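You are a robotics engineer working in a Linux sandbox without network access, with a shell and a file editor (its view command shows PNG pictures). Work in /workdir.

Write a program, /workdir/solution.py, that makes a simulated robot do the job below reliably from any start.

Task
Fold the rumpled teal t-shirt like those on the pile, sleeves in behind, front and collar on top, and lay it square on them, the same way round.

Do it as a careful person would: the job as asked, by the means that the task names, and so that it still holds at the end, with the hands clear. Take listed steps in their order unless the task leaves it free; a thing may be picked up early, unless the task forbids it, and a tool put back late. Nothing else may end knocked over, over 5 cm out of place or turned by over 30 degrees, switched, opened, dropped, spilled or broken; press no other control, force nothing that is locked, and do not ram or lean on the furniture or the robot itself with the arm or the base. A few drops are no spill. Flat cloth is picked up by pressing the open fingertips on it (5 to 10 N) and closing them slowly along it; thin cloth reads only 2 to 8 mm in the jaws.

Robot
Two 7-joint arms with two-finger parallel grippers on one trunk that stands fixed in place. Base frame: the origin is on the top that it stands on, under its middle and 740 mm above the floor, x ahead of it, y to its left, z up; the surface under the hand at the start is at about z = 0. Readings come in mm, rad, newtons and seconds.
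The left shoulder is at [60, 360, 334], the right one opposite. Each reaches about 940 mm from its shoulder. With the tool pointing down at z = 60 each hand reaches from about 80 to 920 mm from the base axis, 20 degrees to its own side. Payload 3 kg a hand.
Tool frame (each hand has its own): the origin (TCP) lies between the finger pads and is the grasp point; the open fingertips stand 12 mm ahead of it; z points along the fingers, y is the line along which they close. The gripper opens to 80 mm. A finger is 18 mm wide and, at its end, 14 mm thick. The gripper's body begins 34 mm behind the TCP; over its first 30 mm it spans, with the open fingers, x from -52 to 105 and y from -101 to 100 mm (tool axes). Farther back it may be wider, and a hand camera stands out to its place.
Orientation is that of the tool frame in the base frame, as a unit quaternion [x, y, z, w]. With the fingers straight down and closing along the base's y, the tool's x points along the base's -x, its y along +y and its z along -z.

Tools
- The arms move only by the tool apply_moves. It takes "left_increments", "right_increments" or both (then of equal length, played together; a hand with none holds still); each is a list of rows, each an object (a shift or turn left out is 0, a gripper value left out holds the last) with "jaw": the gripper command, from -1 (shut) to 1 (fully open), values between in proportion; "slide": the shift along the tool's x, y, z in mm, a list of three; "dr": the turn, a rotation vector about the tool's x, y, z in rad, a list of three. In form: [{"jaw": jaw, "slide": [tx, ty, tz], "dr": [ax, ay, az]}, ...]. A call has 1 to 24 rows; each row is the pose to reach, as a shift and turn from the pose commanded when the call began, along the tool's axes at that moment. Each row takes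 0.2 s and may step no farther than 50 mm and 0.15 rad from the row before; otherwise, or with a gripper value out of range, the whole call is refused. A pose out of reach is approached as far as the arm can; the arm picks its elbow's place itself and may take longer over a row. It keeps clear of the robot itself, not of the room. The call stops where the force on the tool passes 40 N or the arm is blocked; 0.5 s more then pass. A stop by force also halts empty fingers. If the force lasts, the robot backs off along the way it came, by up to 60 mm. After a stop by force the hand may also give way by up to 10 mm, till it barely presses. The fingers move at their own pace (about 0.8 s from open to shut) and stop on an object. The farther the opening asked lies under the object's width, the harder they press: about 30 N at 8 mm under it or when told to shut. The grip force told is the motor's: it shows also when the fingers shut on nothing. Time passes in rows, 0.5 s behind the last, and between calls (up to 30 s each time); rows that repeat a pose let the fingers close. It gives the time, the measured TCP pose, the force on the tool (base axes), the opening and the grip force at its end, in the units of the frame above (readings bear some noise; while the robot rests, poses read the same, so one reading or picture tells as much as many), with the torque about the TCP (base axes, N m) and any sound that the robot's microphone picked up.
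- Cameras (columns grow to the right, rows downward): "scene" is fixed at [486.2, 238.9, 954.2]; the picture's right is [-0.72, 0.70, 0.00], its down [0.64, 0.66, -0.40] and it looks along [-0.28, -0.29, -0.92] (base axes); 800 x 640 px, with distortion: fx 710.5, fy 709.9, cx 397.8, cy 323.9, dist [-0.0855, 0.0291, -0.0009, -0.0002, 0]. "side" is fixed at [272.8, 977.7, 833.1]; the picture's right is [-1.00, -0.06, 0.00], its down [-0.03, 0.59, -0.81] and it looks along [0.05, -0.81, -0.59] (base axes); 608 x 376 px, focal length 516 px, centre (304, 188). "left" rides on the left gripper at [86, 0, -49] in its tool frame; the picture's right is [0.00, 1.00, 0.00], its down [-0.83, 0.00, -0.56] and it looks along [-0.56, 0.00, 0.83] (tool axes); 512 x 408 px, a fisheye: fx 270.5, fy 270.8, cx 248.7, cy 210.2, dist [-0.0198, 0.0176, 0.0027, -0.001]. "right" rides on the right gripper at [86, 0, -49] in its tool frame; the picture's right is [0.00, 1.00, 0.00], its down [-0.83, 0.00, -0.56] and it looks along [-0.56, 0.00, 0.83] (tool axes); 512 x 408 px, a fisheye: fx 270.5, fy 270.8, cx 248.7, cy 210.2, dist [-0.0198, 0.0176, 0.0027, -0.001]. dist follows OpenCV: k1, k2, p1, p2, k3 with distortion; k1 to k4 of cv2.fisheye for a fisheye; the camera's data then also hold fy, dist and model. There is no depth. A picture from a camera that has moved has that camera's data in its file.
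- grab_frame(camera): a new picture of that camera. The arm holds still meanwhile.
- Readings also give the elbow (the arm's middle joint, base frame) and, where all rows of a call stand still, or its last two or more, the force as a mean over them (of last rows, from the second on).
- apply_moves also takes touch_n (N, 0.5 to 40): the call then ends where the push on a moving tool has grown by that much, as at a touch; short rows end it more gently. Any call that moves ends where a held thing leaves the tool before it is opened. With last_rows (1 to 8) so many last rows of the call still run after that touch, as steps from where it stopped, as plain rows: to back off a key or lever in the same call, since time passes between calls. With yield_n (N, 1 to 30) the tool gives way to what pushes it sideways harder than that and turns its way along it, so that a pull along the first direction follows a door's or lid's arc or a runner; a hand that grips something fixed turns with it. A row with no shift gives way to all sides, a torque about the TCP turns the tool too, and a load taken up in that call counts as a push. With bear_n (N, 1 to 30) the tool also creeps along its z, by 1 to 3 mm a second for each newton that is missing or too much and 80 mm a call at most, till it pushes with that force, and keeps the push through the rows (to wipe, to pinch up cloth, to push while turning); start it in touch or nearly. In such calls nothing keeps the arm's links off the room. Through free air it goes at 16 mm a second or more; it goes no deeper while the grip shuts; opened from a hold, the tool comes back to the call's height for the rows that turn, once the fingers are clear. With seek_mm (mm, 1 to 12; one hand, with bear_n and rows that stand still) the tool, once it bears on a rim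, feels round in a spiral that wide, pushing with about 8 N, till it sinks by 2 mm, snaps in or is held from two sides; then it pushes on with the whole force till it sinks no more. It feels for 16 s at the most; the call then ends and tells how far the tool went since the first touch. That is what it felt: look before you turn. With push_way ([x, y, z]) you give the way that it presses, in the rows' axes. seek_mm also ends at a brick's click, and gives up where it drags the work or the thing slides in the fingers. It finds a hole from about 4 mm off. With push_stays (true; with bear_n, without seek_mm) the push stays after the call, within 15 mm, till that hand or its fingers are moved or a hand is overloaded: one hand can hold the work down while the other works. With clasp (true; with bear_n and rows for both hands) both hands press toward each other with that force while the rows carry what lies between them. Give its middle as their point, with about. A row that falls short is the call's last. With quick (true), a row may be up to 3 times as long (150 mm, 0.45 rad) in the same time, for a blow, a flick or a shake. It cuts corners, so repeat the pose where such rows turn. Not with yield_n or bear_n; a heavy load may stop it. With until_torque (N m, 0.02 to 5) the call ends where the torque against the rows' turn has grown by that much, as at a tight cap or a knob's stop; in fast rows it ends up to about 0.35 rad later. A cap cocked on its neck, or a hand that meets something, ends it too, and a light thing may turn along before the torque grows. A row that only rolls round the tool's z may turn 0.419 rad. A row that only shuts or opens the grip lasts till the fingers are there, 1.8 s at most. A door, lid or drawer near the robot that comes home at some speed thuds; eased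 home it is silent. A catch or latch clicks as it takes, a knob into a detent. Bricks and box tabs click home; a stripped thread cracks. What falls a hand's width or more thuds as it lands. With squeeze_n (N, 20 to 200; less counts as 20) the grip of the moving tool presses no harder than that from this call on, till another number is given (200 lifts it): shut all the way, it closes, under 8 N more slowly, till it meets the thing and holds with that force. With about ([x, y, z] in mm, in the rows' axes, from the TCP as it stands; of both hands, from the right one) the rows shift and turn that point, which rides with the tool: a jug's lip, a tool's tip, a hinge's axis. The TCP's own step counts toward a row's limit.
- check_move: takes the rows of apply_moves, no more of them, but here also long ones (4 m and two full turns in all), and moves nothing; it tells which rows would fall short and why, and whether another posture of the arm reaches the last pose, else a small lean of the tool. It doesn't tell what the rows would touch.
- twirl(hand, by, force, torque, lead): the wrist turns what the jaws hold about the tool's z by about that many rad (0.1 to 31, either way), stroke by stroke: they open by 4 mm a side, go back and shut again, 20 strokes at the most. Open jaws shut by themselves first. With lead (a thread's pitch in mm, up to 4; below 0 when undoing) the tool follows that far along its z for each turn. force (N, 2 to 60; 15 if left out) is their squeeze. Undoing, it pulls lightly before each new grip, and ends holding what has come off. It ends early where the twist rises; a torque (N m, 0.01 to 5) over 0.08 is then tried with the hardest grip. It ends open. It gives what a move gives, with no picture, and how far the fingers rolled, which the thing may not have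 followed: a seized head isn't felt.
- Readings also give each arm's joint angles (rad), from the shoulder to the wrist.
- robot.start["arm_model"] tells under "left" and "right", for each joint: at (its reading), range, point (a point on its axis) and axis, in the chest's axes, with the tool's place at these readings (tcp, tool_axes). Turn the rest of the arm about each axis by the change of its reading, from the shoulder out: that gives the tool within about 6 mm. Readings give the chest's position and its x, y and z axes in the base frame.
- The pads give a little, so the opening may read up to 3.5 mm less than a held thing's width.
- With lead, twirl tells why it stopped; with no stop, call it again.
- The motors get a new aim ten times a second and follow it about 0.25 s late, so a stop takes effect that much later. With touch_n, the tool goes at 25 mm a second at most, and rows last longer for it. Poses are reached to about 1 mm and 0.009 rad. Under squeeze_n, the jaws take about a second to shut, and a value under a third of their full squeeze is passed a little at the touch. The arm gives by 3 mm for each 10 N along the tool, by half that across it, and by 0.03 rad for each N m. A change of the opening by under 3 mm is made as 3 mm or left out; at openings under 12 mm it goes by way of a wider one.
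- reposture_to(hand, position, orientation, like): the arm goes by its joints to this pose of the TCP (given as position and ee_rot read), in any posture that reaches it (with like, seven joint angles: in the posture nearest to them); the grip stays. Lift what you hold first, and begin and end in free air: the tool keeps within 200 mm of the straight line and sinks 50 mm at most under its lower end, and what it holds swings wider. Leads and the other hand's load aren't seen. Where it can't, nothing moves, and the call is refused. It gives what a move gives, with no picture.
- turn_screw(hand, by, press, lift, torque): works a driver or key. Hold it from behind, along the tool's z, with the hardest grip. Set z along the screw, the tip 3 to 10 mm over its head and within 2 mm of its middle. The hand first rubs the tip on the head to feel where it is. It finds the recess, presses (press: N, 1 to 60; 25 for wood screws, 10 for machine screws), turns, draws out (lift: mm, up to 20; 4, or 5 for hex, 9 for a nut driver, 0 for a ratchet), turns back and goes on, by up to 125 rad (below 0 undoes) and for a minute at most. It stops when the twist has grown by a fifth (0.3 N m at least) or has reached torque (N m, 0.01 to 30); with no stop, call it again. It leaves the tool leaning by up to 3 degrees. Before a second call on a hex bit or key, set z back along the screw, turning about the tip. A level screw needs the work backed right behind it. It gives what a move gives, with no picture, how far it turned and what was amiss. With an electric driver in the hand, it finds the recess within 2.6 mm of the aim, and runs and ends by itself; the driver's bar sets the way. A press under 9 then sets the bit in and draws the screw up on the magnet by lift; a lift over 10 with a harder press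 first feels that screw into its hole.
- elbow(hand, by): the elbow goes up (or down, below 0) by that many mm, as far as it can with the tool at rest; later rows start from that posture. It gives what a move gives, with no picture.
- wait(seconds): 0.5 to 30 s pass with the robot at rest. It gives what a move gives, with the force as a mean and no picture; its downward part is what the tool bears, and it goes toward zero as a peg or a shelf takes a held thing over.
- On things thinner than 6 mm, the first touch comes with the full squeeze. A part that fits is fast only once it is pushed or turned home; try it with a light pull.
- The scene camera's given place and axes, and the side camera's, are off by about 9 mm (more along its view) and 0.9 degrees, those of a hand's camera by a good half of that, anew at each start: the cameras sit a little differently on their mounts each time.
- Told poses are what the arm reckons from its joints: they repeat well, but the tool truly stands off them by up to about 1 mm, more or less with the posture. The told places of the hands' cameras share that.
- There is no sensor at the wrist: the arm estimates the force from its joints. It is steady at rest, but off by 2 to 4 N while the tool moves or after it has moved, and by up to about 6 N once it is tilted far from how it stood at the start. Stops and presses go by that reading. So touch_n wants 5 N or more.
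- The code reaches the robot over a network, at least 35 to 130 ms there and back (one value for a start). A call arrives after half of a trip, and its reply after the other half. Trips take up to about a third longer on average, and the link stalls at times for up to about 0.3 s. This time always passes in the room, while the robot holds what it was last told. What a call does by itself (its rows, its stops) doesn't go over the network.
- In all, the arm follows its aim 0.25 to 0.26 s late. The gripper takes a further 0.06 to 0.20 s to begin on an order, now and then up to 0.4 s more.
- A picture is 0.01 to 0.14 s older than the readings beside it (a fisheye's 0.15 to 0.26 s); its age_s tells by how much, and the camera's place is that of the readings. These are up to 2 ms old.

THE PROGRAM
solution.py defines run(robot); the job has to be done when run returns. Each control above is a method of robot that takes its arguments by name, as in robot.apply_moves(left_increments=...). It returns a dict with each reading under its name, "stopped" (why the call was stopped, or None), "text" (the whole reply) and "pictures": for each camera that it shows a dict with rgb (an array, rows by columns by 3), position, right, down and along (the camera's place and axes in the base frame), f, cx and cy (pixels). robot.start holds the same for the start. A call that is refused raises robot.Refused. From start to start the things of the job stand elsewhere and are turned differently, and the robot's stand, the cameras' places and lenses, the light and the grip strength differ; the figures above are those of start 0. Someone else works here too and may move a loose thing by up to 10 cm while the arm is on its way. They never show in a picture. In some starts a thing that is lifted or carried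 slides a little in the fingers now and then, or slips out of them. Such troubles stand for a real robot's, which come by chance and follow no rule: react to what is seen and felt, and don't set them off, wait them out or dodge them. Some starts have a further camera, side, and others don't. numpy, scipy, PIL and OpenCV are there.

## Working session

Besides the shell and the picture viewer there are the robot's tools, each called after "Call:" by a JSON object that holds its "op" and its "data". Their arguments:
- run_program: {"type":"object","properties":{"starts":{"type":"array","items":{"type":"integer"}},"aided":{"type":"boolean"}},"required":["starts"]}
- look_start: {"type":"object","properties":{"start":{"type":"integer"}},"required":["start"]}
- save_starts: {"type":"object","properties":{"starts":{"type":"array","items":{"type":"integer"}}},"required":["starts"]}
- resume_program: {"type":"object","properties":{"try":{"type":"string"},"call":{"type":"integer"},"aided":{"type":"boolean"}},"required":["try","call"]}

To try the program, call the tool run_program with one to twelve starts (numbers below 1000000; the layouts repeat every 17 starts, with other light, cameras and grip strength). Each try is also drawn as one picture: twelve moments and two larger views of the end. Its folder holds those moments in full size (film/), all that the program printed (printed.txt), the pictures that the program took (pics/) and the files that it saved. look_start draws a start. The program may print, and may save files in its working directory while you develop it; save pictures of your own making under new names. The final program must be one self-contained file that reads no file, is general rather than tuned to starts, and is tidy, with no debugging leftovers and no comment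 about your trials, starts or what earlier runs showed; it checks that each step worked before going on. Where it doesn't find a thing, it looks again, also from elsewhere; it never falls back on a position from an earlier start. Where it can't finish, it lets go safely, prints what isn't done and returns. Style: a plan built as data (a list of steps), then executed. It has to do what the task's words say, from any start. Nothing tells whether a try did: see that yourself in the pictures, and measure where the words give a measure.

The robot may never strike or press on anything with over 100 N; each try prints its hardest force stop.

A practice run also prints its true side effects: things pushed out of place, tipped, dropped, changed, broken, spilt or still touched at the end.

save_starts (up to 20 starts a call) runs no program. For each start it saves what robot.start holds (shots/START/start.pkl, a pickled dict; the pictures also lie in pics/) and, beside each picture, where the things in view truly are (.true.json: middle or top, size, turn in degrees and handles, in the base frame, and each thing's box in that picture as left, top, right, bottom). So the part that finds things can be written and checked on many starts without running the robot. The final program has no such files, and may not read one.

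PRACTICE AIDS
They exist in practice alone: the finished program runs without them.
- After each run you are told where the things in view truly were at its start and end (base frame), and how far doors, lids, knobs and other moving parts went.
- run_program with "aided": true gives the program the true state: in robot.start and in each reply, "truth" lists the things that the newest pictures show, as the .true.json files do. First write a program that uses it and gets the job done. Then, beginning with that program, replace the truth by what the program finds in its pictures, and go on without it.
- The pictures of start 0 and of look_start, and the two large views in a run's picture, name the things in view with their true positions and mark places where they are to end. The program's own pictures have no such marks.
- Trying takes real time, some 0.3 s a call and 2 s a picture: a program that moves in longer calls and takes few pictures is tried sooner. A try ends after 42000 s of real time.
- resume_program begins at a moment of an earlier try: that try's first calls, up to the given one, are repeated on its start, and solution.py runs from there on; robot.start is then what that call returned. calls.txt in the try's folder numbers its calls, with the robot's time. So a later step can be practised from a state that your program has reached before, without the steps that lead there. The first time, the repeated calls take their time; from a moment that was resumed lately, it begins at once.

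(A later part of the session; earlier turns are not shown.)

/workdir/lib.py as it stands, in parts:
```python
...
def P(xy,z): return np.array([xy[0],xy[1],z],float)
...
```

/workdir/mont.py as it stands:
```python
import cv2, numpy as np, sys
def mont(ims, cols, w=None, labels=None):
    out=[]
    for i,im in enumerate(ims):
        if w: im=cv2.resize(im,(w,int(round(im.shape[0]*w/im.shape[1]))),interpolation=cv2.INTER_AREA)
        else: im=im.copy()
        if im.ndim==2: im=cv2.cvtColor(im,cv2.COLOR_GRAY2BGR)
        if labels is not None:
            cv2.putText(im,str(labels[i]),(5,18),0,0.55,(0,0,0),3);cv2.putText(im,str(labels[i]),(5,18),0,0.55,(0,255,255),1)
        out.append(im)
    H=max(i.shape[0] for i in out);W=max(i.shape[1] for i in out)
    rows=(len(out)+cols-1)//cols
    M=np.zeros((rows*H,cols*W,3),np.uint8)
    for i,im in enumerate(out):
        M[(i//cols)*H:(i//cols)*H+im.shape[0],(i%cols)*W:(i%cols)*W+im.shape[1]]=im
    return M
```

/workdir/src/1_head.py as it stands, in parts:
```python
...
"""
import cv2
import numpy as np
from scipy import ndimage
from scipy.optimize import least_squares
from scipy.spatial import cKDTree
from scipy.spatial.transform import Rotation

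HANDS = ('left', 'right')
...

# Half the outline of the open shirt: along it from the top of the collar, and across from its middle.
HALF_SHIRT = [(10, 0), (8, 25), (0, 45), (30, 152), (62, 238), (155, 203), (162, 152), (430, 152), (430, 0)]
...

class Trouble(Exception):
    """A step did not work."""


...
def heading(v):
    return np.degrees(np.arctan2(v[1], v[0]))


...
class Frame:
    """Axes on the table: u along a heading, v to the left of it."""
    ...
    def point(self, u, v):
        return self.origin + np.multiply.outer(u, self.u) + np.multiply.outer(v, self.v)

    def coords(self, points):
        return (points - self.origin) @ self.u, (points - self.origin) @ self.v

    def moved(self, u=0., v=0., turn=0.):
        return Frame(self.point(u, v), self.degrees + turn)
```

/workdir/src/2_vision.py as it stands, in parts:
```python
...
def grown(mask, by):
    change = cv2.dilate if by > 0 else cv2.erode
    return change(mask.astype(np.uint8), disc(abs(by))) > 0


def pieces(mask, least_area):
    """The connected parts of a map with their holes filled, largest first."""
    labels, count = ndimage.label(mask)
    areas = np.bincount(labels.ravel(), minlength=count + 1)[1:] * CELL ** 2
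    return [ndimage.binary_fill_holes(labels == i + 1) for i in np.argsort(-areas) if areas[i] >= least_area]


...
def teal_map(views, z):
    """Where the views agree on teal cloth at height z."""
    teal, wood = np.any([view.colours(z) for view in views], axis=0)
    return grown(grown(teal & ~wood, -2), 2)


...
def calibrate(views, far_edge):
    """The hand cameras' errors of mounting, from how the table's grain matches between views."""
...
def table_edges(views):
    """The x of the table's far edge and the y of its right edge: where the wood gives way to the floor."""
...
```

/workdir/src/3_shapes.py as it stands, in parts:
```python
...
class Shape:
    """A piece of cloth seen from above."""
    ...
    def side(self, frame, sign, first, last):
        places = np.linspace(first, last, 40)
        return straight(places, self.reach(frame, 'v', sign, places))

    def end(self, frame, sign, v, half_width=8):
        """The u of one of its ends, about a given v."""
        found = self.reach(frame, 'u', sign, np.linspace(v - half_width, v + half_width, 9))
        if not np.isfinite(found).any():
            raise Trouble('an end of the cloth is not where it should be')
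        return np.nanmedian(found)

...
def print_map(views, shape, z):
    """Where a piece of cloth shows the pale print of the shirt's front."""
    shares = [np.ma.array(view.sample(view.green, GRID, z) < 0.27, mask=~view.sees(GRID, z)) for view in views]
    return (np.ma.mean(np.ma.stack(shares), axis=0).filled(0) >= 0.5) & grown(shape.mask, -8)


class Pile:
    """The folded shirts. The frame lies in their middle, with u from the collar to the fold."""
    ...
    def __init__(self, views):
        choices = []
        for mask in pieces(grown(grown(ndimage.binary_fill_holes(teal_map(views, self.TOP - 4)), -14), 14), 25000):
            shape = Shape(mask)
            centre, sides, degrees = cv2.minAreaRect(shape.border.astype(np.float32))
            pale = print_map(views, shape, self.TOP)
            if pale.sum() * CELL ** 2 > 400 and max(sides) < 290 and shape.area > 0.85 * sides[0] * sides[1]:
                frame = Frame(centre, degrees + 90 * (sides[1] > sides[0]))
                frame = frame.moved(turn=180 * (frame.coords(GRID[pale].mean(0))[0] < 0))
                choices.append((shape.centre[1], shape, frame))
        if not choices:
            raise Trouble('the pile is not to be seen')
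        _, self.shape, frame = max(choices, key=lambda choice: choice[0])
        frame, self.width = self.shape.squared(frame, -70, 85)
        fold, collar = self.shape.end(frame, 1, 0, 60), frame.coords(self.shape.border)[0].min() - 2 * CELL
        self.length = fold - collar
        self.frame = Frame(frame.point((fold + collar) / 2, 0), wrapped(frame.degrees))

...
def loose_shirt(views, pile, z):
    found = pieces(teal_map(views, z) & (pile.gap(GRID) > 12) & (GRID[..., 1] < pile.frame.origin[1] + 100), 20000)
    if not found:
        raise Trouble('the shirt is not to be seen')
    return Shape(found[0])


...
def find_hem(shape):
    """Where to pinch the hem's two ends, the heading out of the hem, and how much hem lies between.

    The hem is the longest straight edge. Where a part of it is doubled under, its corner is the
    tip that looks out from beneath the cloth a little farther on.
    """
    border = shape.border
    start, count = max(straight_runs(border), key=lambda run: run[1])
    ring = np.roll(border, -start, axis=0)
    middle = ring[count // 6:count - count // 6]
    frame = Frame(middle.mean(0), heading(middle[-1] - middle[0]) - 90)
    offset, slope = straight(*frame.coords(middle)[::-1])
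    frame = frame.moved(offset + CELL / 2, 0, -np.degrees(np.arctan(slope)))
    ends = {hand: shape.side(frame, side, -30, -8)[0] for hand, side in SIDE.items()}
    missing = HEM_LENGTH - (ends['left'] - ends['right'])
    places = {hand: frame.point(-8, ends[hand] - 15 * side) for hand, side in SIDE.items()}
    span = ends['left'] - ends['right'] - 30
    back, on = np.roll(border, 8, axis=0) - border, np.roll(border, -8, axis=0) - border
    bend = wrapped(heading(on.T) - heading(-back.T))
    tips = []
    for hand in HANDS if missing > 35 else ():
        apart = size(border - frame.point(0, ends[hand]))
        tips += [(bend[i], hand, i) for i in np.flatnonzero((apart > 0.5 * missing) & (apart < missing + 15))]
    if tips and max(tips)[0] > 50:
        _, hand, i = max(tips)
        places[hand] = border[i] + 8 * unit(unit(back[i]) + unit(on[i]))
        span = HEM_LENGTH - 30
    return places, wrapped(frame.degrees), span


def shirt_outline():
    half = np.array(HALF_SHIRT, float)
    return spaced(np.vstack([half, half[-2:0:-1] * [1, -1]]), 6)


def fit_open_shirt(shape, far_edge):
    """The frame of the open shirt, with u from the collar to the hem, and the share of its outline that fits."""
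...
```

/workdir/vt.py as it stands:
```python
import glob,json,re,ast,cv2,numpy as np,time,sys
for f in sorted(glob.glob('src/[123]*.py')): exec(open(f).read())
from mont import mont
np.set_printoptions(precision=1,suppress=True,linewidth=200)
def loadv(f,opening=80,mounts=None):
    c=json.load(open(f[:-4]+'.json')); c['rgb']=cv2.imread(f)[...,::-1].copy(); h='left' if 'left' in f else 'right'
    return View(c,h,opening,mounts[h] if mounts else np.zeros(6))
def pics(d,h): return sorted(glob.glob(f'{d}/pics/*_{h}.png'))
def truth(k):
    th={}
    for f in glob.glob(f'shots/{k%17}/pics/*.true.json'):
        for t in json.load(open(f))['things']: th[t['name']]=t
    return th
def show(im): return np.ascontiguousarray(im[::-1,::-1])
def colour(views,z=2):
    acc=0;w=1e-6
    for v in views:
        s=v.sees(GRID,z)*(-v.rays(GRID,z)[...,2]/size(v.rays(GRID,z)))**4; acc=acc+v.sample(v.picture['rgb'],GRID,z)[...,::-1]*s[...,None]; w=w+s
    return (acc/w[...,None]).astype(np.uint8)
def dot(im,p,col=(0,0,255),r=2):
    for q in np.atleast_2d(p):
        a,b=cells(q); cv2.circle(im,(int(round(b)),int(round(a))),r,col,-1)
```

View /workdir/tmp/a.png

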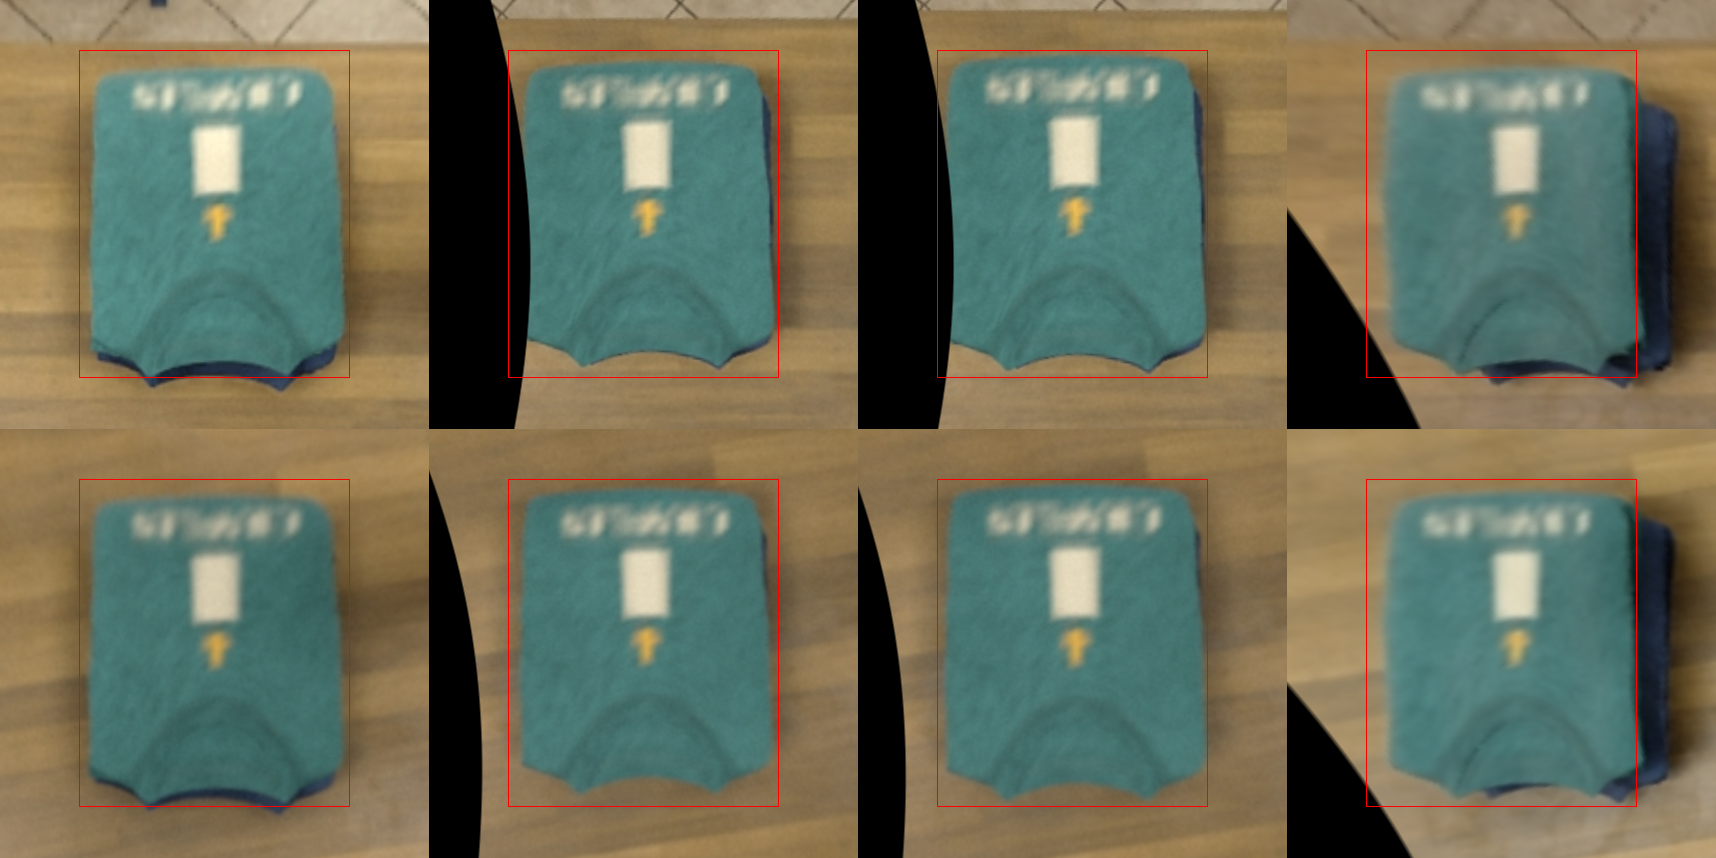

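```bash
cd /workdir && sed -i 's/teal_map(views, self.TOP - 4)/teal_map(views, self.TOP - 10)/; s/print_map(views, shape, self.TOP)/print_map(views, shape, self.TOP - 4)/; s/border\[i\] + 8 \* unit/border[i] + 2 * unit/; s/ends\[hand\] - 15 \* side/ends[hand] - 18 * side/; s/span = ends\[.left.\] - ends\[.right.\] - 30/span = ends['"'left'"'] - ends['"'right'"'] - 36/' src/3_shapes.py && cat > t_flat.py <<'E'
from vt import *
ims=[]
for k in (0,13,16,1,11,14):
    d=f'runs/006_start{k}'; L,R=pics(d,'left'),pics(d,'right')
    vs=[loadv(f,o) for P in (L,R) for f,o in ((P[0],80),(P[1],30),(P[3],80),(P[6],80))]; E=table_edges(vs); m=calibrate(vs,E[0]); E=table_edges(vs)
    log=open(d+'/log.txt').read().split('\n')
    for i,tag in ((3,'flat'),(4,'flipped'),(5,'strip'),(6,'packet')):
        v=[loadv(P[i],80,m) for P in (L,R)]; z=3 if i==3 else 8
        s=Shape(pieces(teal_map(v,z)&(GRID[...,1]<100),20000)[0]); b=colour(v,z); dot(b,s.border,(0,255,255),0)
        l=[log[j+1] for j,x in enumerate(log) if '] '+tag+' |' in x][0]; own=np.array(ast.literal_eval(l.split('own')[1].split('neck')[0].strip())); neck=np.array(ast.literal_eval(l.split('neck')[1].split('open')[0].strip()))
        dot(b,own[:,:2],r=1); dot(b,neck[:2],r=1)
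        if i==3:
            t=time.time(); F,q=fit_open_shirt(s,E[0]); dot(b,F.point(*shirt_outline().T),(255,0,255),0); pm=print_map(v,s,3)
            print(k,E,'fit',round(q,2),round(F.degrees,1),'neck',np.array(F.coords(neck[:2])),'own',np.array(F.coords(own[:,:2])).T.round().tolist(),'print',np.array(F.coords(GRID[pm].mean(0))),pm.sum()*4,round(time.time()-t,1))
        ims.append(cv2.resize(show(b)[30:270,210:550],None,fx=1.4,fy=1.4))
cv2.imwrite('tmp/a.png',mont(ims[:16],4))
E
python t_flat.py
```

```text
0 (np.float64(606.0), np.float64(-520.0)) fit 0.75 -87.9 neck [ 5.6 21.8] own [[399.0, -171.0], [420.0, 119.0], [161.0, 182.0], [68.0, -221.0]] print [148.3  11.6] 3692 0.4
13 (np.float64(610.0), np.float64(-620.0)) fit 0.79 -88.8 neck [7.7 1.5] own [[411.0, -162.0], [396.0, 120.0], [97.0, 165.0], [92.0, -237.0]] print [148.5   2.6] 3244 0.3
16 (np.float64(610.0), np.float64(-520.0)) fit 0.7 -88.6 neck [ 6.1 15.8] own [[400.0, -164.0], [392.0, 117.0], [118.0, 170.0], [71.0, -225.0]] print [149.2   8.8] 3996 0.4
1 (np.float64(608.0), np.float64(-520.0)) fit nan -108.6 neck [ 110.  -452.2] own [[511.0, -469.0], [449.0, -215.0], [154.0, -280.0], [199.0, -569.0]] print [ 245.6 -409.9] 3448 0.3
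11 (np.float64(558.0), np.float64(-470.0)) fit 0.56 97.1 neck [428.3   5.3] own [[84.0, 202.0], [22.0, -65.0], [307.0, -147.0], [397.0, 114.0]] print [288.5  34.1] 3160 0.2
14 (np.float64(560.0), np.float64(-472.0)) fit nan -138.2 neck [ 832.4 -575.3] own [[1158.0, -405.0], [996.0, -223.0], [781.0, -408.0], [958.0, -618.0]] print [ 937.4 -478.6] 3684 0.3
numpy/_core/fromnumeric.py:3860: RuntimeWarning: Mean of empty slice.
  return _methods._mean(a, axis=axis, dtype=dtype,
numpy/_core/_methods.py:144: RuntimeWarning: invalid value encountered in scalar divide
  ret = ret.dtype.type(ret / rcount)
```

View /workdir/tmp/a.png

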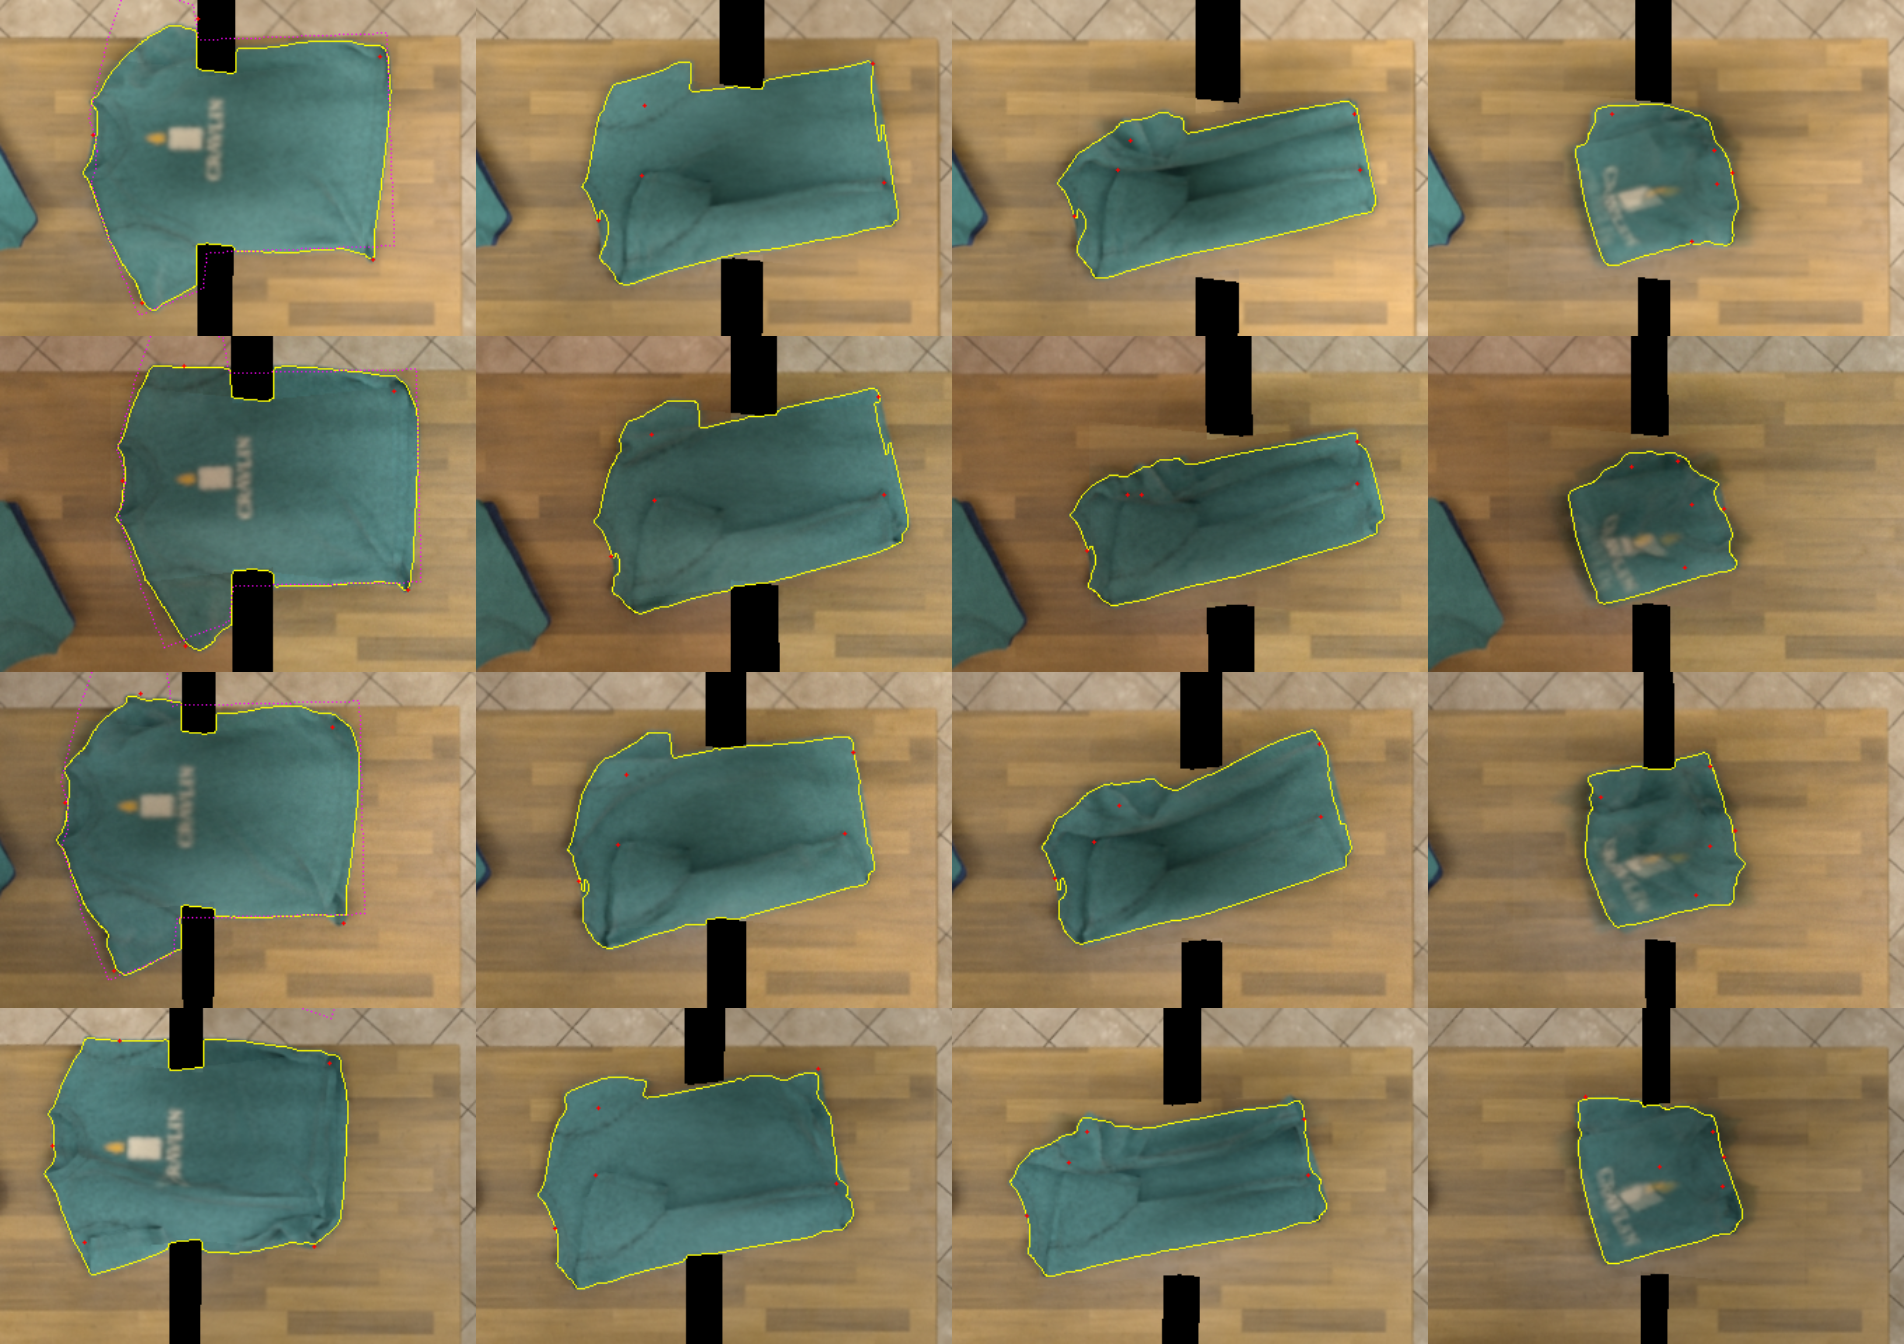

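```bash
cd /workdir && cat > t_w.py <<'E'
from vt import *
np.set_printoptions(precision=2)
for k in (0,13,14):
  for h in HANDS:
    out=[]
    for f in pics(f'runs/006_start{k}',h):
        v=loadv(f); l=np.log(cv2.GaussianBlur(v.picture['rgb'].astype(np.float32),(0,0),0.7)+3); out.append(np.r_[np.diff(l,axis=-1)[100,100]-[v.green[100,100],v.blue[100,100]]])
    print(k,h,np.array(out).T)
E
python t_w.py
python - <<'E'
s=open('/workdir/src/3_shapes.py').read()
i=s.index('def shirt_outline')
s=s[:i]+'''def find_chest(views, shape):
    """The frame of a shirt that lies front up, from its printed candle: u runs from the collar to the hem."""
    pale = print_map(views, shape, FLAT)
    candles = pieces(grown(grown(pale, -10), 10), 600)
    if not candles:
        raise Trouble('the front of the shirt is not on top')
    candle = GRID[candles[0]].mean(0)
    frame = Frame(candle, heading(shape.centre - candle))
    u, v = frame.coords(GRID)
    flame = pale & (u < -31) & (u > -65) & (np.abs(v) < 30)
    if flame.sum() * CELL ** 2 > 60:
        frame = Frame(candle, heading(candle - GRID[flame].mean(0)))
    return frame.moved(-CANDLE)


'''
open('/workdir/src/3_shapes.py','w').write(s)
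s=open('/workdir/src/1_head.py').read()
i=s.index('# Half the outline'); j=s.index('class Trouble')
s=s[:i]+'''HEM_LENGTH = 304
CANDLE = 133    # from the top of the collar to the middle of the printed candle
FLAT = 3        # height of cloth that lies on the table
BEND = 11       # cloth that a fold takes up


'''+s[j:]
s=s.replace("from scipy.optimize import least_squares\nfrom scipy.spatial import cKDTree\n","").replace("import cv2\n","from collections import namedtuple\n\nimport cv2\n")
open('/workdir/src/1_head.py','w').write(s)
E
cat > t_flat.py <<'E'
from vt import *
for k in (0,13,16,1,3,11,14):
    d=f'runs/006_start{k}'; L,R=pics(d,'left'),pics(d,'right')
    vs=[loadv(f,o) for P in (L,R) for f,o in ((P[0],80),(P[1],30),(P[3],80),(P[6],80))]; E=table_edges(vs); m=calibrate(vs,E[0]); E=table_edges(vs)
    log=open(d+'/log.txt').read().split('\n')
    v=[loadv(P[3],80,m) for P in (L,R)]
    s=Shape(pieces(teal_map(v,3)&(GRID[...,1]<100),20000)[0])
    l=[log[j+1] for j,x in enumerate(log) if '] flat |' in x][0]; own=np.array(ast.literal_eval(l.split('own')[1].split('neck')[0].strip())); neck=np.array(ast.literal_eval(l.split('neck')[1].split('open')[0].strip()))
    F=find_chest(v,s); print(k,round(F.degrees,1),'neck',np.array(F.coords(neck[:2])),'own',np.array(F.coords(own[:,:2])).T.round().tolist(),'sides',np.array(s.side(F,1,250,370))@[1,310],np.array(s.side(F,-1,250,370))@[1,310],'hem',s.end(F,1,60),s.end(F,1,-60))
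for d in sorted(glob.glob('runs/007_*')):
    k=int(d.split('start')[1]); vs=[loadv(f) for h in HANDS for f in pics(d,h)]; m=calibrate(vs,table_edges(vs)[0])
    T=truth(k); t=T['folded teal t-shirt']; p=Pile(vs); c=np.array(T['teal t-shirt']['own_corners'])[:,:2]; F=Frame(c[1],heading(c[0]-c[1])-heading(np.array([-41,264])))
    print(k,'pile',np.array(p.frame.coords(np.array(t['centre'][:2]))),round(p.frame.degrees-(t['yaw']-90),1),round(p.length),round(p.width),end=' ')
    for w in (vs,[vs[3],vs[7]]):
        pl,phi,span=find_hem(loose_shirt(w,p,3)); print('hem',*[np.array(F.coords(pl[h]))+[494,-257] for h in HANDS],round(phi-F.degrees,1),round(span),end=' ')
    print()
E
python t_flat.py
```

```text
0 left [[-0.2  -0.2  -0.21 -0.19 -0.19 -0.19 -0.19 -0.19 -0.17]
 [-0.4  -0.39 -0.46 -0.38 -0.37 -0.37 -0.34 -0.33 -0.29]]
0 right [[-0.19 -0.17 -0.08 -0.2  -0.2  -0.2  -0.2  -0.22 -0.2 ]
 [-0.34 -0.27 -0.13 -0.36 -0.37 -0.36 -0.36 -0.44 -0.37]]
13 left [[-0.27 -0.29 -0.32 -0.29 -0.29 -0.29 -0.29 -0.28 -0.29]
 [-0.36 -0.44 -0.55 -0.44 -0.44 -0.44 -0.43 -0.38 -0.41]]
13 right [[-0.1  -0.13 -0.08 -0.18 -0.18 -0.18 -0.17 -0.18 -0.17]
 [-0.18 -0.24 -0.18 -0.38 -0.4  -0.39 -0.37 -0.41 -0.36]]
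14 left [[-0.23 -0.24 -0.25 -0.23 -0.24 -0.24 -0.23 -0.22 -0.22]
 [-0.35 -0.4  -0.46 -0.37 -0.39 -0.38 -0.37 -0.33 -0.34]]
14 right [[-0.22 -0.21 -0.21 -0.23 -0.23 -0.23 -0.23 -0.25 -0.23]
 [-0.38 -0.31 -0.32 -0.39 -0.41 -0.4  -0.43 -0.46 -0.4 ]]
0 -90.6 neck [3.3 2.9] own [[405.0, -171.0], [413.0, 119.0], [150.0, 171.0], [77.0, -236.0]] sides 138.92137697832922 -160.53987166493664 hem 427.8055170971011 417.11275701637106
13 -87.3 neck [3.5 2. ] own [[403.0, -172.0], [395.0, 111.0], [97.0, 163.0], [81.0, -239.0]] sides 147.9212680924094 -161.21830066200877 hem 428.7508243901345 419.8698091887013
16 -91.7 neck [-2.4  0.3] own [[401.0, -158.0], [377.0, 122.0], [101.0, 160.0], [76.0, -236.0]] sides 149.18751821951759 -152.82688819368906 hem 417.08177887635844 410.5837859236621
1 -91.0 neck [2.5 1.1] own [[380.0, -136.0], [397.0, 125.0], [97.0, 152.0], [52.0, -137.0]] sides 151.75921862537564 -141.48617410858813 hem 425.50088208955583 421.6738606383549
3 -92.1 neck [ 6.6 -2.2] own [[385.0, -126.0], [392.0, 134.0], [84.0, 164.0], [72.0, -181.0]] sides 157.58377661813702 -118.11038275805616 hem 424.76510590418957 422.109695282452
11 -88.0 neck [ 1.9 17.1] own [[362.0, -148.0], [400.0, 123.0], [110.0, 179.0], [43.0, -88.0]] sides 149.54773370501448 -132.05216833210025 hem 425.67032051912105 415.4355704964937
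14 -90.1 neck [ 5.3 11.8] own [[349.0, -117.0], [377.0, 125.0], [95.0, 162.0], [57.0, -110.0]] sides 147.8675059881559 -117.00618546432936 hem 406.2168854926916 401.6239567558341
19 pile [-1.  -0.1] 0.5 219 179 hem [453.6  -0.5] [ 488.7 -246.5] -3.6 274 hem [454.5  -0.1] [ 488.5 -246.1] -3.8 274 
20 pile [-0.7  1.5] 1.3 220 180 hem [451.5  -0.4] [ 490.3 -242.9] -2.3 274 hem [451.9  -0.2] [ 488.6 -243.1] -3.9 274 
21 pile [-0.1  2.1] 0.8 219 178 hem [453.4  -1. ] [ 489.  -245.5] -3.3 274 hem [453.1  -1. ] [ 488.9 -245.1] -3.4 274 
22 pile [-0.9  1.9] 0.9 219 178 hem [452.9  -1.5] [ 487.8 -246.6] -3.5 274 hem [452.4  -1.5] [ 489.5 -246.5] -3.2 274 
24 pile [-1.2  0.1] 1.9 220 181 hem [452.2  -0.4] [ 488.4 -244.1] -3.6 274 hem [452.8   1.2] [ 488.5 -244.1] -3.5 274 
25 pile [0.3 2.7] 0.4 218 179 hem [453.4   0.1] [ 487.9 -243.9] -3.9 274 hem [452.    0.1] [ 487.9 -243.9] -4.0 274 
26 pile [-0.1  1. ] 0.3 220 179 hem [453.4  -0.5] [ 489.9 -244. ] -2.9 274 hem [452.9   1.3] [ 489.9 -245.1] -2.9 274 
27 pile [-1.9 -0.6] -0.3 217 176 hem [453.6   0.2] [ 482.5 -245. ] -6.0 274 hem [452.3   0.2] [ 482.4 -245.3] -6.1 274 
29 pile [-0.2  2.3] -0.5 220 179 hem [450.4  -3.7] [ 488.2 -242.4] -3.3 274 hem [452.2   0.3] [ 488.2 -242.5] -3.2 274 
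30 pile [-1.8  0.6] 0.6 218 178 hem [454.  -1.] [ 490.1 -247.1] -3.1 274 hem [454.2  -1. ] [ 490.1 -247. ] -3.1 274 
31 pile [-1.   1.5] -0.2 220 179 hem [453.8  -0.3] [ 487.6 -243.1] -3.4 274 hem [452.8   0.6] [ 487.6 -243.1] -3.4 274 
32 pile [-0.2  1.3] 0.7 218 178 hem [452.2  -3. ] [ 487.  -246.2] -3.6 274 hem [454.4  -0.3] [ 489.2 -246.3] -2.8 274 
```

```bash
cd /workdir && ls && cat src/1_head.py
```

```text
cstat.py
exp
fake.py
geo.py
kin.py
lib.py
lib_old.py
log.txt
mk.sh
mont.py
pics
runs
shots
solution.py
src
start0
t1.py
t2.py
t3.py
t4.py
t_cal.py
t_flat.py
t_hem.py
t_p.py
t_w.py
tmp
view.py
vt.py
"""Folds the rumpled t-shirt like those on the pile and lays it square on them.

The shirt is hung by its hem and laid out front up. It is turned over about one side's fold line,
which makes the first side fold; the other side is folded in; the collar half goes over the hem half.
The packet is then taken by its open end and laid on the pile. Every step begins with a look.
Lengths are in mm and angles in degrees, in the base frame.
"""
from collections import namedtuple

import cv2
import numpy as np
from scipy import ndimage
from scipy.spatial.transform import Rotation

HANDS = ('left', 'right')
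SIDE = {'left': 1, 'right': -1}
SHOULDER = {'left': np.array([60., 360., 334.]), 'right': np.array([60., -360., 334.])}

HEM_LENGTH = 304
CANDLE = 133    # from the top of the collar to the middle of the printed candle
FLAT = 3        # height of cloth that lies on the table
BEND = 11       # cloth that a fold takes up


class Trouble(Exception):
    """A step did not work."""


def way(degrees):
    return np.array([np.cos(np.radians(degrees)), np.sin(np.radians(degrees))])


def heading(v):
    return np.degrees(np.arctan2(v[1], v[0]))


def left_of(v):
    return np.array([-v[1], v[0]])


def size(v):
    return np.linalg.norm(v, axis=-1)


def unit(v):
    return v / size(v)


def at(xy, z):
    return np.array([xy[0], xy[1], z], float)


def wrapped(degrees):
    return (degrees + 180) % 360 - 180


class Frame:
    """Axes on the table: u along a heading, v to the left of it."""

    def __init__(self, origin, degrees):
        self.origin, self.degrees = np.array(origin, float), degrees
        self.u, self.v = way(degrees), way(degrees + 90)

    def point(self, u, v):
        return self.origin + np.multiply.outer(u, self.u) + np.multiply.outer(v, self.v)

    def coords(self, points):
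        return (points - self.origin) @ self.u, (points - self.origin) @ self.v

    def moved(self, u=0., v=0., turn=0.):
        return Frame(self.point(u, v), self.degrees + turn)
```

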